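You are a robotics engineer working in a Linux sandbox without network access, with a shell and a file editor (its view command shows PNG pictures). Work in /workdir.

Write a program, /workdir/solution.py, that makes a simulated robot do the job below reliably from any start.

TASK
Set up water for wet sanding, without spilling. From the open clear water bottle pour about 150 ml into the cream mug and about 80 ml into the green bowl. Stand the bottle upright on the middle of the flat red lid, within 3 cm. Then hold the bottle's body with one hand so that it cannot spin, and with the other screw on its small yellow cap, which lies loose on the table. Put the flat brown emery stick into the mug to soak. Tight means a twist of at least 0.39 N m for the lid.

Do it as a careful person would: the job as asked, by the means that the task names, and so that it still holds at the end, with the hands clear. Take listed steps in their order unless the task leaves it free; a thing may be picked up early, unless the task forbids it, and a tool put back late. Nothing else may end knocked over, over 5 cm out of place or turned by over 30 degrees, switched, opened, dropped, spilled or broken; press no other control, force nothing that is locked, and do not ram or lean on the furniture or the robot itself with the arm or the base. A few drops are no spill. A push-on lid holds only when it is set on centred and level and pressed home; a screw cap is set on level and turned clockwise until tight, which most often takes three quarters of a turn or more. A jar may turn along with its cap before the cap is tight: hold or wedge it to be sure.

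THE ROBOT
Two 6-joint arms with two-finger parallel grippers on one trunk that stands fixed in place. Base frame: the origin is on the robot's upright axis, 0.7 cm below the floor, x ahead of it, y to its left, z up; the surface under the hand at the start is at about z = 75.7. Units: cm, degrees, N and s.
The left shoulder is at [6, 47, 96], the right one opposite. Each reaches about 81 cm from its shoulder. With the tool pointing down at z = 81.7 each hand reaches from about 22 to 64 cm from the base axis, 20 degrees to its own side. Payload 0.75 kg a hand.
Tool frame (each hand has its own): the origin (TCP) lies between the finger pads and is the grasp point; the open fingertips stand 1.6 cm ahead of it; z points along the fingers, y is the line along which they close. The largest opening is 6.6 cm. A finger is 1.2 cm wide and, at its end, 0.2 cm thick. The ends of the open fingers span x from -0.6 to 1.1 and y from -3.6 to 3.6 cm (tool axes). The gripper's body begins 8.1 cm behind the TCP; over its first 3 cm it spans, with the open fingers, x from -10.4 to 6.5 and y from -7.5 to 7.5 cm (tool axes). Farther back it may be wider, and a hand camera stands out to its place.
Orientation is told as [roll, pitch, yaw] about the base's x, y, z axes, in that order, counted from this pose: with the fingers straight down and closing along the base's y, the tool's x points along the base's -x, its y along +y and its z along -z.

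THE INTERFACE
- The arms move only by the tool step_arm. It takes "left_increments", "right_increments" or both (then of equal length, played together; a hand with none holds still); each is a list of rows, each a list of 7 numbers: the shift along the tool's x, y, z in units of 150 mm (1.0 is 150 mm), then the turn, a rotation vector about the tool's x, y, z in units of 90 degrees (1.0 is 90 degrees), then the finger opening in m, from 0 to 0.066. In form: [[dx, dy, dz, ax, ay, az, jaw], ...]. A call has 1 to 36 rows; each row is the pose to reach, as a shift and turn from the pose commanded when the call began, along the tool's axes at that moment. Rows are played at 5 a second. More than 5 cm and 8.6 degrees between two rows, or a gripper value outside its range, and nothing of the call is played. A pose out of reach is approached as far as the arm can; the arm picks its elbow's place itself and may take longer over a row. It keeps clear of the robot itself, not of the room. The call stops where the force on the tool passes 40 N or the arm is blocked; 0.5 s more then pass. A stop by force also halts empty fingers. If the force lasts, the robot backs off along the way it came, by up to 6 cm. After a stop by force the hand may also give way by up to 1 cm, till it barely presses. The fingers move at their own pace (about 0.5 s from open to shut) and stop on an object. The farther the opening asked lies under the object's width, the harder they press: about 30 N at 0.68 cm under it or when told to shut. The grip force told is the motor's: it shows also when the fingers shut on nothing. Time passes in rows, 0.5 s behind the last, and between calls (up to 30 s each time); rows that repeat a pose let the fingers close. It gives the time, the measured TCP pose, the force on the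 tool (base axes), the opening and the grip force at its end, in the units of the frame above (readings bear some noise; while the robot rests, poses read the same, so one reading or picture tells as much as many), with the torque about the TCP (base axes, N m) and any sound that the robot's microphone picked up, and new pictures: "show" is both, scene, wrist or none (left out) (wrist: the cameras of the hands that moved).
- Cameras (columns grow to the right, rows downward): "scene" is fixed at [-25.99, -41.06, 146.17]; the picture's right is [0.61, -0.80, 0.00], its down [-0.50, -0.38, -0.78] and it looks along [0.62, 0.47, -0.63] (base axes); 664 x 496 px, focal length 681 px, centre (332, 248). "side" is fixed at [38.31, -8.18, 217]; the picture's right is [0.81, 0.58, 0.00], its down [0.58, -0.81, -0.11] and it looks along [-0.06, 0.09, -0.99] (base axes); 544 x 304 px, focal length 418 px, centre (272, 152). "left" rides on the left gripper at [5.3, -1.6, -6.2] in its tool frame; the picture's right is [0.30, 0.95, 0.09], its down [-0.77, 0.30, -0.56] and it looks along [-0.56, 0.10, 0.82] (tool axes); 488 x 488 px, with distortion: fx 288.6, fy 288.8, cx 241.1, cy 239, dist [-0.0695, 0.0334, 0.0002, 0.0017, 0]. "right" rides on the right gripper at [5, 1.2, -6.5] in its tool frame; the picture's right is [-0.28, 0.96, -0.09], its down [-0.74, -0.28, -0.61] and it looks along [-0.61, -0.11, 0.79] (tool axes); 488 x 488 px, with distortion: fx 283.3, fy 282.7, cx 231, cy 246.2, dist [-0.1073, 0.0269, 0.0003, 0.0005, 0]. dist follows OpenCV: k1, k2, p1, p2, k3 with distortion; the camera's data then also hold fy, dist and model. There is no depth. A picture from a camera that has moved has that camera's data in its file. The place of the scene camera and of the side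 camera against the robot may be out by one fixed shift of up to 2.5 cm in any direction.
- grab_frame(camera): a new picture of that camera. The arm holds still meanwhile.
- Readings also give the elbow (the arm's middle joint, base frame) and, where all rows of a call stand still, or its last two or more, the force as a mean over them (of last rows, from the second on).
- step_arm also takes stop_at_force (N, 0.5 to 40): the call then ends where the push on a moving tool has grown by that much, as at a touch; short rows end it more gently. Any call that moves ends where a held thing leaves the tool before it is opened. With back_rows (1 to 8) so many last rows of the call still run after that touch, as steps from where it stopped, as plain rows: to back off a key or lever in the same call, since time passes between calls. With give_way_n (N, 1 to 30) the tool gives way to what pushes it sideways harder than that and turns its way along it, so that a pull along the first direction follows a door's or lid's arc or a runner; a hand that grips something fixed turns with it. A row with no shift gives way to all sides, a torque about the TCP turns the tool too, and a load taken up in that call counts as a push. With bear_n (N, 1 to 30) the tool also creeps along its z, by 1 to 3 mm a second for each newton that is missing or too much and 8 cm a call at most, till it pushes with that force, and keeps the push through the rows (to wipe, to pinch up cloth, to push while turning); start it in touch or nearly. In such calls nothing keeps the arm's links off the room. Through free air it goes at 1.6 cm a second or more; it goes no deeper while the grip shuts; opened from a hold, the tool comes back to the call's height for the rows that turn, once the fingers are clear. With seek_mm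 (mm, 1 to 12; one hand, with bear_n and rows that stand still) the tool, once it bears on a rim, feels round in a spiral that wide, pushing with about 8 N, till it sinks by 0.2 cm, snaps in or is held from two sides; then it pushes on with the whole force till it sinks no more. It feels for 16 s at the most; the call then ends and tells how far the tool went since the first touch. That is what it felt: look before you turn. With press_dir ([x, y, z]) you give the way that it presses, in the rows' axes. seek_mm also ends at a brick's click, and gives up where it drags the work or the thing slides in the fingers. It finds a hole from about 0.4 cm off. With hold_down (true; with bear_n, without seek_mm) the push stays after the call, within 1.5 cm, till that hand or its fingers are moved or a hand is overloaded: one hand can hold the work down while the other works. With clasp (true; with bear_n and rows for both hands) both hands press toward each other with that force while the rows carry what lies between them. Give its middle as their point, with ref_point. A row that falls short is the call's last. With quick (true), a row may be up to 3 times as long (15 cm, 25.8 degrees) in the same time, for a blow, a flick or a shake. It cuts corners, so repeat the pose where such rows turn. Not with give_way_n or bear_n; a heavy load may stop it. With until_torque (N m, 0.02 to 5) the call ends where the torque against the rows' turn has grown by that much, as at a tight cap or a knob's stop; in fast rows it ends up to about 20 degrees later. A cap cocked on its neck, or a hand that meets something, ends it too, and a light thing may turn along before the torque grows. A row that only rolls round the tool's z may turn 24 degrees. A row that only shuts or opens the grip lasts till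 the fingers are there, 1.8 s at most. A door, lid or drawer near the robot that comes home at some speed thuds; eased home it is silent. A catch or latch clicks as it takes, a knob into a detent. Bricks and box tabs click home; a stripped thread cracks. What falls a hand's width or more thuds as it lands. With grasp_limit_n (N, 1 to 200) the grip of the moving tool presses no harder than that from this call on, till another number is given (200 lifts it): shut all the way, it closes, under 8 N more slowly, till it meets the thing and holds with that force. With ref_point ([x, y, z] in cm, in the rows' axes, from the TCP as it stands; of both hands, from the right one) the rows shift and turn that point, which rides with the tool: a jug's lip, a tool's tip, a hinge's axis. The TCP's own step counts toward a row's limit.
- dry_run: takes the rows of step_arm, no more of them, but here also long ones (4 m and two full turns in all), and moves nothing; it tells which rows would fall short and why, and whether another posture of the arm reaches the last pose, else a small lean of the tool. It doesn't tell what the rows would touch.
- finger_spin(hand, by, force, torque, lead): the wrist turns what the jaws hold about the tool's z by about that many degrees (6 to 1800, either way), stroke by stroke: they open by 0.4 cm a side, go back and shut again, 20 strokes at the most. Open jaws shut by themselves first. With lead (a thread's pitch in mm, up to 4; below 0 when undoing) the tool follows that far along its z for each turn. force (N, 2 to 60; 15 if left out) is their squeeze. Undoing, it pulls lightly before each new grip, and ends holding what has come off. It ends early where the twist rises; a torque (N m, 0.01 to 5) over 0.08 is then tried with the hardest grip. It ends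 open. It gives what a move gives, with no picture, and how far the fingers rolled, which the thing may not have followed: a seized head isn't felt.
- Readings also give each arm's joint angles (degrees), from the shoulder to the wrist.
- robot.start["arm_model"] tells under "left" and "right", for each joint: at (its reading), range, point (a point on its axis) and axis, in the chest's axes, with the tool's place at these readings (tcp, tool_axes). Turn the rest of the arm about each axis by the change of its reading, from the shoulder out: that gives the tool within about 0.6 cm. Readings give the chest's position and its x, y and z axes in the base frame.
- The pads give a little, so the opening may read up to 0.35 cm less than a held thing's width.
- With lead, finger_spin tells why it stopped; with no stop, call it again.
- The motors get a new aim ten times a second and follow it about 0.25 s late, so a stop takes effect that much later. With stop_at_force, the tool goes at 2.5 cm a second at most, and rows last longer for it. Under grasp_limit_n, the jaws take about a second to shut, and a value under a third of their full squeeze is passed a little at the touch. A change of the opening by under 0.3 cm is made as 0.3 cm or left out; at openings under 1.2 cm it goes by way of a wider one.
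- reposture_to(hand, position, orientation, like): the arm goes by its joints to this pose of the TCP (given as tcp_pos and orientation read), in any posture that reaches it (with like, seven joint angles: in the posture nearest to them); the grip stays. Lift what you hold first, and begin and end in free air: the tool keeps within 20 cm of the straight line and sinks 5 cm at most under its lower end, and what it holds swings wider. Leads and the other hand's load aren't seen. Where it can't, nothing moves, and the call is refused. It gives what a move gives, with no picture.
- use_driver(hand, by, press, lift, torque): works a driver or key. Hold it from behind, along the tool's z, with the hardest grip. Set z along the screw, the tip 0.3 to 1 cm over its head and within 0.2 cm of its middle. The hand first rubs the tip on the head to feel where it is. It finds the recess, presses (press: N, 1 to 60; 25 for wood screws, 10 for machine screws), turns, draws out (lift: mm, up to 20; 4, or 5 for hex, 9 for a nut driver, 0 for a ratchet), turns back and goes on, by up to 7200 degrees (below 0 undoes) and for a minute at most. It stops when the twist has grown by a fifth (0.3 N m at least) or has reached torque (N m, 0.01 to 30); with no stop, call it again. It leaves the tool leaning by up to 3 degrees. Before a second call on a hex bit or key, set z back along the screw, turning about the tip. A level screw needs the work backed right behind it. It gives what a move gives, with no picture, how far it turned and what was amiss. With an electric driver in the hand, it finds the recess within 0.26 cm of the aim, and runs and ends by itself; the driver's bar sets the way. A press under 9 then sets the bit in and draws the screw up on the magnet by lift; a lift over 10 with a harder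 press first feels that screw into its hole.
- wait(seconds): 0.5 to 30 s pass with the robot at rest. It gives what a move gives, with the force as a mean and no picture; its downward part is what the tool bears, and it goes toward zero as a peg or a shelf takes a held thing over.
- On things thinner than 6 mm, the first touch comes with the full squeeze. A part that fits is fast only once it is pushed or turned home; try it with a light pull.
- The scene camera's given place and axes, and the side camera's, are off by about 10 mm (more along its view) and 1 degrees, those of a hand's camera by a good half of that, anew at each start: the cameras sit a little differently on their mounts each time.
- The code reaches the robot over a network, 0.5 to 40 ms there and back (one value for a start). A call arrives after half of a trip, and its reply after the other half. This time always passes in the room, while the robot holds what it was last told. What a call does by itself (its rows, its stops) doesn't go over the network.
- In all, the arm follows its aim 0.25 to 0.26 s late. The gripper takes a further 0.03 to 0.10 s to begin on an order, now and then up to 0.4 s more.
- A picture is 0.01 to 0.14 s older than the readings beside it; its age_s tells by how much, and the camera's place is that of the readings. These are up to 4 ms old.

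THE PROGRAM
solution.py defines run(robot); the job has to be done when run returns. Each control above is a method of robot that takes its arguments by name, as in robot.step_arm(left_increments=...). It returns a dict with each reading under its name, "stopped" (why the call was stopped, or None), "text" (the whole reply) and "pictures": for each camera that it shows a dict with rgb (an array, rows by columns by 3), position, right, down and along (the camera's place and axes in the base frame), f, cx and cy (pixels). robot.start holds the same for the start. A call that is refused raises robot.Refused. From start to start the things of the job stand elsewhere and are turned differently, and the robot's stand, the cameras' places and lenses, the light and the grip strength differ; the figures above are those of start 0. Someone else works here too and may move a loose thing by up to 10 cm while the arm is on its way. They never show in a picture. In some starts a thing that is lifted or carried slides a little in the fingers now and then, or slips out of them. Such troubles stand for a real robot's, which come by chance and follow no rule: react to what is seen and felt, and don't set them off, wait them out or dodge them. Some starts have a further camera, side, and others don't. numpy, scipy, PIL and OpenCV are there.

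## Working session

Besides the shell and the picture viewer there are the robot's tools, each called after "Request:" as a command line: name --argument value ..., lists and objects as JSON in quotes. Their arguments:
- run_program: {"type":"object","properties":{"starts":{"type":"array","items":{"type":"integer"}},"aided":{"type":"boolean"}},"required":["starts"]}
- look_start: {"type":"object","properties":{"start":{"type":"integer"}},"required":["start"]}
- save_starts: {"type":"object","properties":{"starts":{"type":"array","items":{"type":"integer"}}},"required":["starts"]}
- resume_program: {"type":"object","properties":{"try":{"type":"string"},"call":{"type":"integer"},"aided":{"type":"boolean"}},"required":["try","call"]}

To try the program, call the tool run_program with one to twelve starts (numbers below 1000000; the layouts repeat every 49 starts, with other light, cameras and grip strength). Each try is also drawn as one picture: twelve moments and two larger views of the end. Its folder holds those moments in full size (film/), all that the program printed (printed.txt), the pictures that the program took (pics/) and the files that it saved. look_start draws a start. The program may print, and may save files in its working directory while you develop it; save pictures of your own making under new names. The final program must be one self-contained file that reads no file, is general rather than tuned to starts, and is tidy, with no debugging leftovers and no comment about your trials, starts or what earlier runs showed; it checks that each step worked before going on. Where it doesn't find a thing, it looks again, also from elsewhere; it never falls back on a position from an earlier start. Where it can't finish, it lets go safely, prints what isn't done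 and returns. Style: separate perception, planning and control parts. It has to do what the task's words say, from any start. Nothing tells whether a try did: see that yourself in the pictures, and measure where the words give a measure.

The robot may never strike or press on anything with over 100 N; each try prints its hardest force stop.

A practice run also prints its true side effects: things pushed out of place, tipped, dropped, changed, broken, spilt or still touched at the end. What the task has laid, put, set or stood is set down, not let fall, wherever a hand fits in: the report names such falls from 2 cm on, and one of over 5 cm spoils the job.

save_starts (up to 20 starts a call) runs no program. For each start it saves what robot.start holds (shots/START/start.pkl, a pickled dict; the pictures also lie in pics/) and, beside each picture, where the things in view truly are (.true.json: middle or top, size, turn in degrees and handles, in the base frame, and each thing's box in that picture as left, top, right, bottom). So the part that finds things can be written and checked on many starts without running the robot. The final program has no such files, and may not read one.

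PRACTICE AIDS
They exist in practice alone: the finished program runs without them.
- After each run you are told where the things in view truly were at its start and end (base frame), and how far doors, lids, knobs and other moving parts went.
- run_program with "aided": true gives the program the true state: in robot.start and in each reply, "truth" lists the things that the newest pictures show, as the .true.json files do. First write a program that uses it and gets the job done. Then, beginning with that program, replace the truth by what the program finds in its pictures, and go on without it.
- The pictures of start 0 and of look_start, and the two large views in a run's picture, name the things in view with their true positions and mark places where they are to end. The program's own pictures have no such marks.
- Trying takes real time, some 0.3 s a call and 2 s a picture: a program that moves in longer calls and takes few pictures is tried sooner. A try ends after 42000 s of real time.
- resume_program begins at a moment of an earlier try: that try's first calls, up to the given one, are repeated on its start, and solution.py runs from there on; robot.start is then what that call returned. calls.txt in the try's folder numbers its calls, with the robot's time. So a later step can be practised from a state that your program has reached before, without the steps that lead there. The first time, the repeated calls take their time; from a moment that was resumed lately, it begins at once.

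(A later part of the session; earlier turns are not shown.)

View /tmp/a.png

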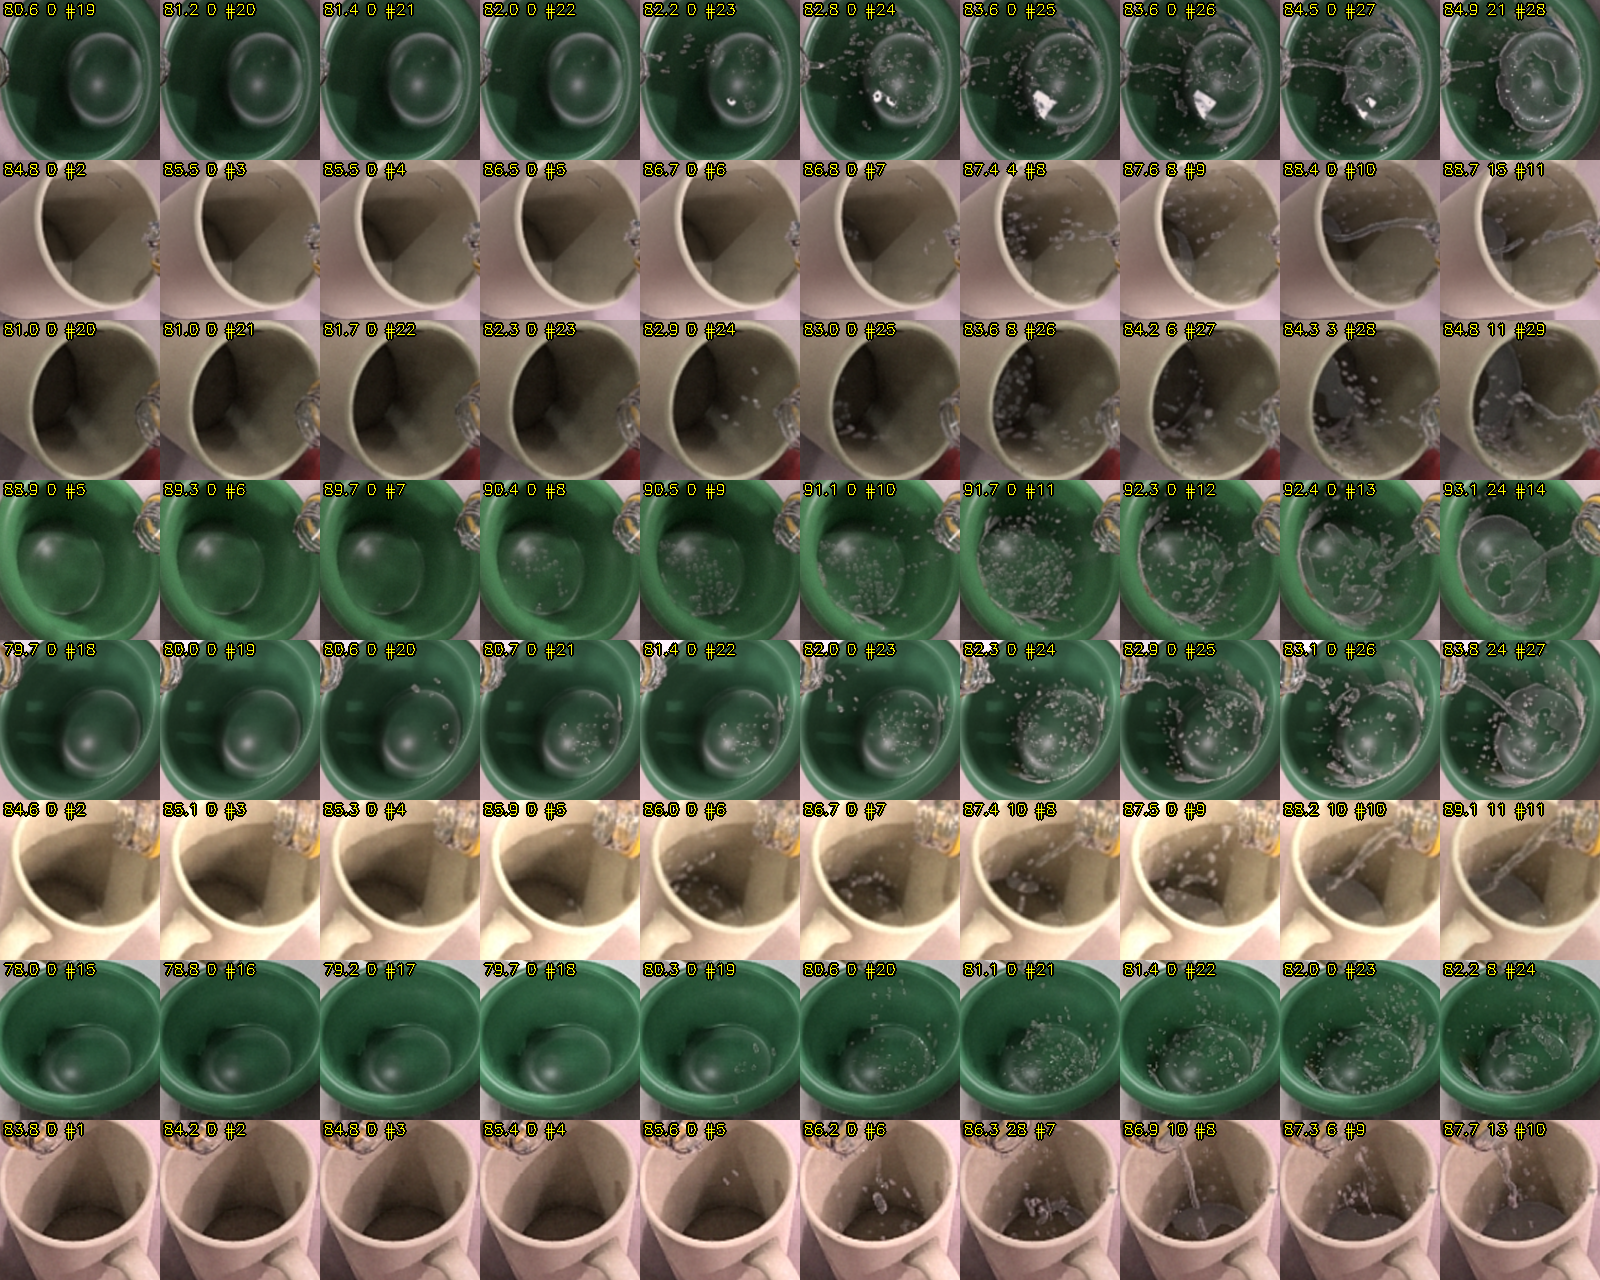

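```bash
cd /workdir; wc -l src/*; cat src/00_head* src/05_facts* src/25_water*
```

```text
   13 src/00_head.py
   20 src/05_facts.py
  169 src/10_geometry.py
  352 src/20_pictures.py
   39 src/25_water.py
  261 src/30_world.py
  205 src/50_room.py
  187 src/60_moves.py
  147 src/70_arm.py
  222 src/80_job.py
  207 src/90_steps.py
 1822 total
import copy
import itertools
from collections import namedtuple
from contextlib import suppress
from functools import partial

import cv2
import numpy as np
from numpy.linalg import inv, norm
from scipy import ndimage
from scipy.sparse.csgraph import dijkstra
from scipy.spatial.transform import Rotation

# ---------------------------------------------------------------- the job and its things (cm, degrees, ml, N)

PORTIONS = {"mug": 150.0, "bowl": 80.0}
CAP_TORQUE = 0.55

NOMINAL_TABLE = 75.5
BENCH_EDGE, BENCH_TOP = 19.8, 83.6
BOTTLE_HEIGHT, LIP_RADIUS, LID_HEIGHT = 21.3, 1.1, 2.3
CAP_SEAT = 20.7

# Heights inside a vessel, from its floor to its mouth, and its radius there.
INSIDES = {"mug": np.array([[0.6, 3.2], [1.0, 3.45], [9.4, 3.55]]),
           "bowl": np.array([[0.4, 2.7], [0.7, 3.2], [2.0, 4.0], [3.9, 5.05]])}
# Weights of red, green and blue that tell a vessel's dry wall from water.
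WALL_COLOURS = {"mug": [0.5, 0.5, -1.0], "bowl": [-0.25, 0.5, -0.25]}

# Half length, half width and corner radius of the room that a thing takes up, and its height.
BLOCKS = {"bottle": (0, 0, 3.3, 22.0), "mug": (0, 0, 4.0, 9.6), "bowl": (0, 0, 6.2, 4.5),
          "lid": (5.6, 1.9, 3.0, 2.6), "cap": (0, 0, 1.5, 1.4), "stick": (7.9, 0.8, 0.1, 1.0)}



# ---------------------------------------------------------------- perception: water in a vessel

def volume_below(vessel, level):
    heights, radii = INSIDES[vessel].T
    slices = np.linspace(heights[0], max(level, heights[0]), 50)
    return np.pi * np.mean(np.interp(slices, heights, radii) ** 2) * (slices[-1] - slices[0])


class Gauge:
    """Reads a vessel's content from a camera at rest: the water's grey climbs the far wall.

    `first` is a picture from before, when the vessel held `content`.
    """

    def __init__(self, vessel, foot, first, content):
        self.vessel, self.content, self.cloth = vessel, content, first.cloth
        (floor, _), (top, mouth) = INSIDES[vessel][[0, -1]]
        eye, self.heights = first.frame[:3, 3] - foot, np.arange(floor - 0.4, top - 0.3, 0.03)
        wall = np.array([arc(np.interp(h, *INSIDES[vessel].T), h, 60, 40) for h in self.heights])
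        wall = wall @ turn(EZ, -heading(eye))
        in_mouth = wall + (eye - wall) * (top - wall[..., 2:]) / (eye[2] - wall[..., 2:])
        self.pixels = first.project(foot + wall)
        self.seen = (norm(in_mouth[..., :2], axis=-1) < mouth - 0.2) & first.shows(self.pixels)
        self.before = self.colours(first)

    def colours(self, picture):
        smooth = cv2.GaussianBlur(picture.rgb.astype(np.float32), (0, 0), 0.8)
        return np.log(sample(smooth, self.pixels) / self.cloth + 0.04) @ WALL_COLOURS[self.vessel]

    def read(self, picture):
        blur = 1.5 / np.median(norm(np.diff(self.pixels, axis=0), axis=-1))
        rises = ndimage.gaussian_filter1d(self.colours(picture) - self.before, blur, axis=0, order=1) * 3.5 * blur
        edges = np.ma.median(np.ma.masked_array(rises, ~self.seen), axis=1).filled(0)
        edges = edges * ramp(self.seen.sum(axis=1), 6, 14)
        level = self.heights[edges.argmax()] if edges.max() > 0.055 else 0
        return max(self.content, volume_below(self.vessel, level))
```

```bash
cd /workdir; cat src/90_steps*
```

```text
# ---------------------------------------------------------------- control: the steps of the job

class Job(Worker):
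    def __init__(self, robot):
        super().__init__(robot)
        self.poured, self.dry_tilt = dict.fromkeys(PORTIONS, 0.0), 66.0

    def make_room(self):
        """Lay the cap or the stick aside if the bottle, once on the lid, would keep the hands from it."""
        later = self.world.supposing("bottle", *self.world.foot("lid")[:2], LID_HEIGHT)
        arms = [arm.supposing(world=later) for arm in self.arms.values()]
        for name, use in (("cap", plan_capping), ("stick", plan_soaking)):
            if not plan_taking(arms, name, use).side:
                self.set_down(*self.take(name, relay(arms, name, use, free_stands(self.world, name))))

    def pour(self, vessel):
        """One hand tips the bottle while the other hand's camera reads the level; a short portion is topped up."""
        world = self.world
        arm, plan = self.bring("bottle", partial(plan_pour, vessel), vessel)
        watcher, planned = arm.other, world.foot(vessel)
        view = plan_watching(watcher, vessel, arm.supposing(joints=plan.joints))
        if not view.side:
            raise Failed(f"the free hand cannot look into the {vessel}")
        watcher.travel(view.joints[0])
        arm.line(plan.tools[0])
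        if not self.glance(watcher, vessel, fixed=False) or norm(world.foot(vessel) - planned) > 2:
            raise Failed(f"the {vessel} is not where it was")
        gauge = Gauge(vessel, world.foot(vessel), world.newest[watcher.side], self.poured[vessel])
        toward, spin = (choices[plan.index] for choices in POUR_CHOICES)
        for _ in range(4):
            self.tip(arm, gauge, lambda tilts: tipped_bottle(world, vessel, toward, spin, tilts) @ arm.grip)
            arm.call("wait", seconds=1.5)
            self.poured[vessel] = gauge.read(*self.pictures(watcher.side))
            if self.poured[vessel] > 0.94 * PORTIONS[vessel]:
                return
        raise Failed(f"the {vessel} got only about {self.poured[vessel]:.0f} ml")

    def tip(self, arm, gauge, tools_at):
        """Tip the bottle a little further with each picture, more slowly toward the end, and then back."""
        vessel, flow = gauge.vessel, 0.0
        first, last = LIP_WAYS[vessel][[0, -1], 0]
        tilt = self.dry_tilt
        try:
            arm.line(*tools_at(np.linspace(first, tilt, 8)), pace=1.0)
            for _ in range(120):
                missing = PORTIONS[vessel] - self.poured[vessel]
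                if missing < 1.1 * flow or tilt > last + 3:
                    break
                wanted = np.clip(missing / 4, 4, 9)
                ml_per_degree = np.interp(tilt, (72, 80), (7, 20))
                tilt += np.clip(2 * wanted - flow, 0, wanted) / ml_per_degree
                arm.play(arm.follow(tools_at(np.array([tilt]))), free=False)
                pictures = self.pictures(arm.other.side)
                if not self.world.track(vessel, pictures, 1.2):
                    raise Failed(f"the {vessel} is no longer seen under the bottle")
                content = gauge.read(*pictures)
                if content > self.poured[vessel]:
                    self.dry_tilt = tilt - 4
                flow = (flow + np.clip(content - self.poured[vessel], 0, 15)) / 2
                self.poured[vessel] = content
        finally:
            arm.play(arm.follow(tools_at(np.linspace(tilt - 5, first, 8))))

    def on_lid(self):
        offset = self.world.foot("bottle") - self.world.foot("lid")
        return norm(offset[:2]) < 2.7 and not any(arm.load == "bottle" for arm in self.arms.values())

    def stand_bottle(self):
        if self.on_lid():
            return
        arm, plan = self.bring("bottle", plan_standing, "lid")
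        self.set_down(arm, plan)
        self.locate(arm, "bottle")
        if not self.on_lid():
            raise Failed("the bottle stands off the lid's middle")

    def set_cap(self):
        """Dab the cap on the neck, at spots around its aim if need be, until it sinks over the rim."""
        world = self.world
        arm, plan = self.bring("cap", plan_capping, "bottle")
        arm.other.park()
        arm.line(plan.tools[1])
        heights = []
        for offset in [0 * EX, *circle(0.2, 0, 4), 0 * EX, *circle(0.36, 0, 7)]:
            seat = shifted(plan.tools[2], offset)
            arm.line(shifted(seat, 1.7 * EZ), pace=0.5)
            arm.line(shifted(seat, 1.0 * EZ), pace=0.3)
            arm.line(shifted(seat, -0.5 * EZ), pace=0.2, free=False)
            heights.append(arm.tool[2, 3] - seat[2, 3])
            if heights[-1] < max(0.25, np.median(heights) - 0.35):
                break
            arm.line(shifted(arm.tool, EZ), pace=0.3)
        else:
            arm.line(plan.tools[0])
            raise Failed("the cap does not sink over the neck")
        self.let_go(arm, plan)
        world.put("cap", *world.foot("bottle")[:2])
        if not shows_cap(self.pictures(arm.side)[0], world.stand("bottle")):
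            self.find("cap")
            raise Failed("the cap did not stay on the neck")
        del world.places["cap"]
        world.shapes["bottle"] = CAPPED_BOTTLE

    def screw_cap(self):
        hold = cheapest(plan_steadying(arm, arm.other) for arm in self.arms.values())
        if not hold.side:
            raise Failed("the bottle is not within reach of both hands")
        holder, spinner = self.arms[hold.side], self.arms[OTHER[hold.side]]
        spinner.park()
        if not self.reach(holder, "bottle", hold, OPEN):
            raise Failed("the bottle was not where it had been")
        try:
            holder.set_jaw(0, 5, grasp_limit_n=SQUEEZES["bottle"])
            plan = plan_screwing(spinner, holder)
            if abs(holder.opening - WIDTHS["bottle"]) > 0.9 or not plan.side:
                raise Failed("the bottle is not held well")
            if not self.reach(spinner, "bottle", plan, OPENINGS["cap"]):
                raise Failed("the cap was not seen on the bottle")
            try:
                self.tighten(spinner)
            finally:
                self.let_go(spinner, plan)
                spinner.park()
        finally:
            self.let_go(holder, hold)
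        self.locate(holder, "bottle")

    def stroke(self, arm, seat, degrees, squeeze, torque):
        """Turn the cap once and take the open fingers back. Tells how far it went and whether the torque was met."""
        arm.settle(seat, 0.25)
        arm.set_jaw(0, 4, grasp_limit_n=squeeze)
        if abs(arm.opening - WIDTHS["cap"]) > 0.4:
            raise Failed("the fingers missed the cap")
        before = arm.joints[5]
        met = arm.roll(degrees, abs(degrees) / 8, until_torque=torque)
        turned = (arm.joints[5] - before) * MIRROR[arm.side]
        arm.set_jaw(4.0, 2)
        arm.roll(-turned, 15)
        return turned, met

    def tighten(self, arm):
        """Run the cap down with a light grip, then twist it home with a firm one. If it binds early, back off first."""
        seat, total = arm.tool, 0.0
        for _ in range(20):
            turned, met = self.stroke(arm, shifted(seat, -min(total, 270) / 900 * EZ), STROKE, 15, 0.15)
            total += turned
            if met and total > 130:
                break
            if met:
                for _ in range(int(total / STROKE) + 2):
                    self.stroke(arm, seat, -STROKE, 20, 0.6)
                total = 0.0
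        else:
            raise Failed("the cap does not run down its thread")
        if not any(self.stroke(arm, shifted(seat, -0.3 * EZ), 18, 45, torque)[1]
                   for torque in (CAP_TORQUE, CAP_TORQUE, 0.48, 0.43)):
            raise Failed("the cap does not get tight")

    def soak_stick(self):
        arm, plan = self.bring("stick", plan_soaking, "mug")
        arm.other.park()
        arm.line(plan.tools[0])
        arm.line(*plan.tools[1:3], pace=0.8, free=False)
        if not arm.grips_something():
            raise Failed("the stick left the fingers")
        mug, yaw = self.world.foot("mug"), heading(arm.held[:3, 0])
        arm.set_jaw(OPENINGS["stick"], 5)
        arm.hold(None, None).line(plan.tools[3], pace=0.8)
        self.world.put("stick", *mug[:2], 15.0, yaw)
        self.world.handles["stick"] = yaw
        if not shows_stick(self.look_around(arm, mug + 12 * EZ, "stick"), mug):
            self.world.put("stick", *mug[:2])
            self.find("stick")
            raise Failed("the stick does not stand in the mug")

    def attempt(self, step):
        """Do a step, trying again if it goes wrong."""
        for tries_left in range(4, -1, -1):
            try:
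                return step()
            except Failed:
                with suppress(Failed):
                    self.recover()
                if not tries_left:
                    raise


def run(robot):
    job = Job(robot)
    steps = [("find the things", job.survey),
             ("make room", job.make_room),
             ("pour into the mug", partial(job.pour, "mug")),
             ("pour into the bowl", partial(job.pour, "bowl")),
             ("stand the bottle on the lid", job.stand_bottle),
             ("set the cap on", job.set_cap),
             ("screw the cap tight", job.screw_cap),
             ("leave the bottle on the lid's middle", job.stand_bottle),
             ("put the stick into the mug", job.soak_stick)]
    try:
        while steps:
            job.attempt(steps[0][1])
            del steps[0]
        print("Done: about {mug:.0f} ml in the mug and {bowl:.0f} ml in the bowl.".format(**job.poured))
    except Failed as failure:
        print(f"Not done: {', '.join(name for name, _ in steps)} ({failure}).")
    job.retire()
```

```bash
cd /workdir; cat src/80_job* src/70_arm*
```

```text
# ---------------------------------------------------------------- control: looking and handling

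SQUEEZES = {"bottle": 22, "cap": 15, "stick": 20}


class Worker:
    """Both arms and all cameras: finds things, picks them up and sets them down."""

    def __init__(self, robot):
        self.link = Link(robot)
        self.world = World({side: Kinematics(side, robot.start) for side in MIRROR})
        self.arms = {side: Arm(side, self.world, self.link) for side in MIRROR}
        for side, arm in self.arms.items():
            arm.other = self.arms[OTHER[side]]
        self.fixed = [source for source in robot.start["pictures"] if source not in MIRROR]
        self.just_found = None

    def pictures(self, *sources):
        for picture in self.world.slack:
            picture.tints.clear()
        replies = [(source, self.link.call("grab_frame", camera=source)) for source in sources]
        return [self.world.develop(source, reply["pictures"][source], self.link.readings) for source, reply in replies]

    def survey(self):
        """Look over the table from above with both hands until every thing is found."""
        world, start = self.world, self.link.readings
        pictures = [world.develop(source, data, start) for source, data in start["pictures"].items()]
        world.build(pictures)
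        for spread in (10, 25, 45):
            middle = np.median([world.foot(name) for name in world.places] or [[38, 0, NOMINAL_TABLE]], axis=0)
            for arm in self.arms.values():
                arm.other.park()
                seen_from = []
                for across in np.linspace(spread, -spread, 5):
                    plan = plan_view(arm, middle + across * EY, (42, 52, 65), (60, 72, 48, 38), arm.other, None, seen_from)
                    if plan.side:
                        arm.travel(plan.joints[0])
                        seen_from.append(arm.joints)
                        pictures += self.pictures(arm.side)
            arm.park()
            pictures += self.pictures(*self.fixed)
            world.build(pictures)
            if len(world.places) == len(SHAPES):
                break
        else:
            raise Failed("not found: " + ", ".join(set(SHAPES) - set(world.places)))
        for name in ("mug", "stick"):
            world.find_handle(name, pictures)
        world.learn_cloth(pictures)
        world.map_table(pictures)

    def glance(self, arm, name, fixed=True):
        """Update the world by new pictures. Tells whether this hand's camera shows the thing."""
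        world = self.world
        pictures = self.pictures(arm.side, *(self.fixed if fixed else ()))
        if arm.load:
            seen = seen_in_hand(pictures[0], arm.load, arm.held)
            arm.hold(arm.load, arm.grip if seen is None else inv(seen) @ arm.tool)
        world.put(name, *world.places[name].where)
        shown = False
        for thing in sorted(set(world.places) - {arm.load, arm.other.load}):
            before = world.places[thing]
            found = world.observe(thing, pictures, needed=0.6, within=14)
            shown |= thing == name and any(sighting.picture is pictures[0] for sighting in found)
            if world.places[thing] is not before and thing in world.handles:
                world.find_handle(thing, pictures)
        world.adjust()
        return shown

    def find(self, name):
        """Look for a thing around its last place, from ever farther off, until a hand camera shows it."""
        world, pictures, seen_from = self.world, [], []
        for distance in (28, 32, 40, 50, 55, 60):
            plan = cheapest(plan_view(arm, world.frame(name)[:3, 3], (distance, distance + 10), (65, 80, 50, 36),
                                      arm.other, name, [q for side, q in seen_from if side == arm.side])
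                            for arm in self.arms.values() if not arm.load)
            if plan.side:
                self.arms[plan.side].travel(plan.joints[0])
                seen_from.append((plan.side, plan.joints[0]))
                pictures += self.pictures(plan.side)
            found = world.observe(name, pictures + self.pictures(*self.fixed), needed=0.7, within=distance / 2)
            if any(sighting.picture.source in MIRROR for sighting in found):
                break
        if not found:
            raise Failed(f"the {name} is not to be seen")
        self.just_found = name
        world.adjust()
        if name in world.handles:
            world.find_handle(name, pictures)

    def locate(self, arm, name):
        if not self.glance(arm, name):
            self.find(name)

    def look_around(self, arm, point, subject):
        """Pictures of a point from two sides."""
        pictures = []
        for _ in range(2):
            plan = plan_view(arm, point, (20, 27, 35), (25, 40), arm.other, subject, [p.joints for p in pictures])
            if plan.side:
                arm.travel(plan.joints[0])
            pictures += self.pictures(arm.side)
        return pictures

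    def reach(self, arm, name, plan, opening):
        """Bring the open fingers round a thing, guided by the hand camera. Tells whether it was still there."""
        world, way = self.world, inv(self.world.stand(name)) @ plan.tools
        if abs(arm.opening - opening) > 0.3:
            arm.set_jaw(opening, 1)
        arm.travel(plan.joints[0])
        for stage in (0, 1):
            shown = self.glance(arm, name, fixed=stage == 0) or stage == 1 or self.just_found == name
            near, grip = world.stand(name) @ way[1:3]
            if not shown or norm(small_vector(inv(grip) @ plan.tools[2]) / np.repeat([1, 5], 3)) > 1.3:
                arm.line(plan.tools[0])
                self.find(name)
                return False
            arm.line(near, pace=1.0)
        self.just_found = None
        arm.settle(near, 0.2)
        arm.line(grip, pace=0.5)
        arm.settle(grip, 0.2)
        return True

    def grasp(self, arm, name):
        arm.set_jaw(0, 5, grasp_limit_n=SQUEEZES[name])
        grip = inv(self.world.stand(name)) @ arm.tool
        if not SHAPES[name].long:
            grip = spun(EZ, 90 - heading(grip[:3, 1])) @ grip
        arm.hold(name, shifted(grip, -grip[1, 3] * EY))

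    def let_go(self, arm, plan=None):
        """Open the fingers and draw back the way they came."""
        way = plan.tools if plan else way_to_grip(arm.load, arm.grip)
        look, near = arm.tool @ inv(way[2]) @ way[:2]
        arm.set_jaw(OPENINGS.get(arm.load) or min(arm.opening + 1.5, OPEN))
        arm.hold(None, None)
        arm.line(near, pace=0.6)
        arm.line(look)

    def pick_up(self, name, plan):
        arm = self.arms[plan.side]
        arm.other.park()
        if not self.reach(arm, name, plan, OPENINGS[name]):
            return
        self.grasp(arm, name)
        if arm.grips_something():
            arm.line(shifted(arm.tool, 7 * EZ), pace=1.0)
        if not arm.grips_something():
            self.let_go(arm)
            self.find(name)

    def set_down(self, arm, plan):
        """Set the thing held on its stand and let go of it."""
        stand = plan.tools[2] @ inv(arm.grip)
        arm.other.park()
        arm.travel(plan.joints[1])
        arm.line(shifted(plan.tools[2], 1.2 * EZ), pace=1.0)
        arm.settle(shifted(plan.tools[2], 1.2 * EZ), 0.2)
        arm.line(shifted(plan.tools[2], -(0.8 if arm.load == "bottle" else 0.15) * EZ), pace=0.25, free=False)
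        height = stand[2, 3] - self.world.table_height
        self.world.put(arm.load, *arm.held[:2, 3], height * (height > 1), heading(stand[:3, 0]))
        if arm.load in self.world.handles:
            self.world.handles[arm.load] = heading(stand[:3, 0])
        self.let_go(arm)

    def take(self, name, use):
        """Get a thing into a hand that can make this use of it, setting it down for a new grip if need be."""
        arms = list(self.arms.values())
        for tries in range(8):
            holder = next((arm for arm in arms if arm.load == name), None)
            if holder:
                direct, plan = use(holder), Plan()
                if not direct.side or (tries < 3 and direct.cost > min(use_costs(holder.other, name, use)) + 5):
                    plan = relay(arms, name, use, free_stands(self.world, name))(holder)
                if plan.cost < direct.cost + 7 * (name != "bottle"):
                    self.set_down(holder, plan)
                elif direct.side:
                    return holder, direct
            else:
                plan = plan_taking(arms, name, use)
                if plan.side:
                    self.pick_up(name, plan)
            if not plan.side:
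                break
        raise Failed(f"the {name} could not be taken in a way that serves")

    def bring(self, name, use, target):
        """Carry a thing to where its use begins, and correct the plan by a look at it and at the target."""
        for _ in range(4):
            arm, plan = self.take(name, use)
            way = shifted(plan.tools @ inv(arm.grip), -self.world.foot(target))
            arm.other.park()
            arm.travel(plan.joints[0])
            self.locate(arm, target)
            tools = shifted(way, self.world.foot(target)) @ arm.grip
            if norm(tools[-1] - plan.tools[-1]) < 1.5:
                return arm, plan._replace(tools=tools)
        raise Failed(f"the {name} could not be brought to the {target}")

    def recover(self):
        """After a step went wrong, look for anything that has left the fingers."""
        for arm in self.arms.values():
            name = arm.load
            if name and not arm.grips_something():
                self.world.put(name, *arm.held[:2, 3], yaw=heading(arm.held[:3, 0]))
                arm.hold(None, None).set_jaw(OPEN)
                arm.line(shifted(arm.tool, 5 * EZ))
                self.find(name)

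    def retire(self):
        """Set down on bare cloth whatever is still held, and draw both arms back."""
        for arm in sorted(self.arms.values(), key=lambda arm: not arm.load):
            with suppress(Failed):
                if arm.load:
                    stands = [self.world.stand(arm.load), *free_stands(self.world, arm.load)]
                    plan = plan_approach(arm, arm.load, [arm.grip], stands)
                    if plan.side:
                        self.set_down(arm, plan)
            with suppress(Failed):
                arm.park()

# ---------------------------------------------------------------- control: one arm

class Stopped(Failed):
    """A move ended early."""


class Link:
    """The robot, with its newest readings."""

    def __init__(self, robot):
        self.robot, self.readings = robot, robot.start

    def call(self, name, **arguments):
        try:
            reply = getattr(self.robot, name)(**arguments)
        except self.robot.Refused as refusal:
            raise Failed(f"the robot refused {name}: {refusal}")
        if "left_tcp_pos" in reply:
            self.readings = reply
        return reply


class Arm(Limb):
    """Moves an arm, making up for the friction and the sag of its soft joints."""

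    def __init__(self, side, world, link):
        super().__init__(side, world)
        self.link, self.other = link, None
        self.read()
        self.jaw, self.senses = min(self.opening, OPEN), np.zeros(6)
        self.aim, self.command = self.joints, self.joints + self.lead(self.joints)

    def lead(self, joints):
        """How far the command has to lie ahead of the joints, given the senses in which they last turned."""
        _, wrist, tool = self.kinematics.links(joints)
        levers = norm((np.array([wrist, tool[:3, 3]]) - self.kinematics.shoulder)[:, :2], axis=1)
        droop = levers @ [0.036, 0.014 * (self.load == "bottle")] - 0.3
        friction = [0.1, 0.4 + 0.45 * abs(droop), 0.35, 0.12, 0.24, 0.1]
        return self.senses * friction - [0, droop, 0.35, 0, 0, 0]

    def read(self):
        self.joints, self.opening = read_joints(self.link.readings, self.side), self.reading("opening")

    def reading(self, name):
        return self.link.readings[f"{self.side}_{name}"]

    def call(self, name, **arguments):
        reply = self.link.call(name, **arguments)
        self.read()
        self.other.read()
        if "commanded pose is now the measured" in reply["text"]:
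            self.command = self.aim = self.joints
        return reply

    def step(self, moves, **options):
        """Play rows, given as shifts and turns from the commanded pose."""
        rows = np.c_[moves / np.repeat([15, 90], 3), np.full(len(moves), self.jaw / 100)]
        return self.call("step_arm", **{self.side + "_increments": rows.round(6).tolist()}, **options)

    def play(self, path, free=True):
        """Go through joint readings, one to a row. In free air, what is left over corrects later commands."""
        commands = [self.command]
        for wanted in path:
            moving = np.abs(wanted - self.aim) > 0.04
            self.senses = np.where(moving, np.sign(wanted - self.aim), self.senses)
            self.aim = np.where(moving, wanted, self.aim)
            command = self.aim + self.lead(wanted)
            rows = int(self.efforts(np.array([commands[-1], command]), 4.7, 8.2)[0]) + 1
            commands += list(np.linspace(commands[-1], command, rows + 1)[1:])
        commands = commands[1:] + commands[-1:]
        for part in np.array_split(commands, -(-len(commands) // 36)):
            moves = small_vector(inv(self.kinematics.forward(self.command)) @ self.kinematics.forward(part))
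            self.command = part[-1]
            stopped = self.step(moves)["stopped"]
            if stopped:
                self.command = self.aim = self.joints
                raise Stopped(stopped)
        if free:
            miss = self.joints - self.aim
            miss = miss - np.clip(0.35 * miss, -0.15, 0.15)
            self.command, self.aim = self.command + miss, self.aim + miss

    def efforts(self, path, shift, spin):
        """How many rows each piece of a joint path takes, at so many cm and degrees to the row."""
        tools = self.kinematics.forward(path)
        moves = small_vector(inv(tools[:-1]) @ tools[1:])
        swings = np.abs(np.diff(path, axis=0)).max(axis=1)
        return np.max([norm(moves[:, :3], axis=1) / shift, norm(moves[:, 3:], axis=1) / spin, swings / 12], axis=0)

    def glide(self, corners, pace, free=True):
        """Go through the corners of a joint path at `pace` cm a row, starting and ending gently."""
        path = np.vstack([np.linspace(a, b, 12) for a, b in zip(corners, corners[1:])])
        done = np.r_[0, np.cumsum(self.efforts(path, pace, min(3 * pace, 7)))]
        rows = np.arange(int(done[-1]) + 3)
        speeds = np.minimum(np.minimum(rows, rows[::-1]) + 1, 3)
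        times = np.cumsum(speeds) / speeds.sum() * done[-1]
        self.play(np.stack([np.interp(times, done, angles) for angles in path.T], axis=1), free)

    def follow(self, tools):
        """Joint readings for poses of the tool, in the arm's present posture."""
        path = self.solve(tools, self.bend)
        if self.kinematics.margin(path).min() < 0 or np.abs(np.diff(path, axis=0, prepend=[self.joints])).max() > 60:
            raise Failed(f"a move is out of the {self.side} arm's reach")
        return path

    def line(self, *tools, pace=1.5, free=True):
        self.glide(self.follow(through([self.tool, self.tool, *tools], 1.0, 3.0)), pace, free)

    def settle(self, tool, within=0.12):
        for _ in range(3):
            if norm(self.tool[:3, 3] - tool[:3, 3]) > within:
                self.line(tool)

    def travel(self, goal):
        """Go to a posture by a clear way."""
        for attempt in range(4):
            if np.abs(self.joints - goal).max() < (6 if attempt else 1):
                return
            corners = route(self, Room(self.world, [self.load, self.other.load], self.other), goal)
            try:
                self.glide(corners, (2.0 if self.load else 3.2) / (1 + attempt))
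            except Stopped:
                if self.load and not self.grips_something():
                    raise
        if np.abs(self.joints - goal).max() > 6:
            raise Failed(f"the {self.side} arm is held up on its way")

    def park(self):
        if np.abs(self.joints - PARKED)[:3].max() > 4:
            self.travel(np.r_[PARKED[:3], np.clip(self.joints[3:], [-170, -40, -170], [170, 40, 170])])

    def roll(self, degrees, per_row, **options):
        """Turn the last joint alone. Tells whether the torque asked for ended the turn."""
        angles = np.linspace(0, degrees, int(abs(degrees) / per_row) + 2)[1:]
        change = np.eye(6)[5] * MIRROR[self.side] * degrees
        self.command, self.aim = self.command + change, self.aim + change
        stopped = self.step(np.outer(angles, np.eye(6)[5]), **options)["stopped"]
        return "torque" in (stopped or "")

    def set_jaw(self, opening, rows=3, **options):
        self.jaw = opening
        self.step(np.zeros((rows, 6)), **options)

    def grips_something(self):
        return abs(self.opening - WIDTHS[self.load]) < 0.9
```

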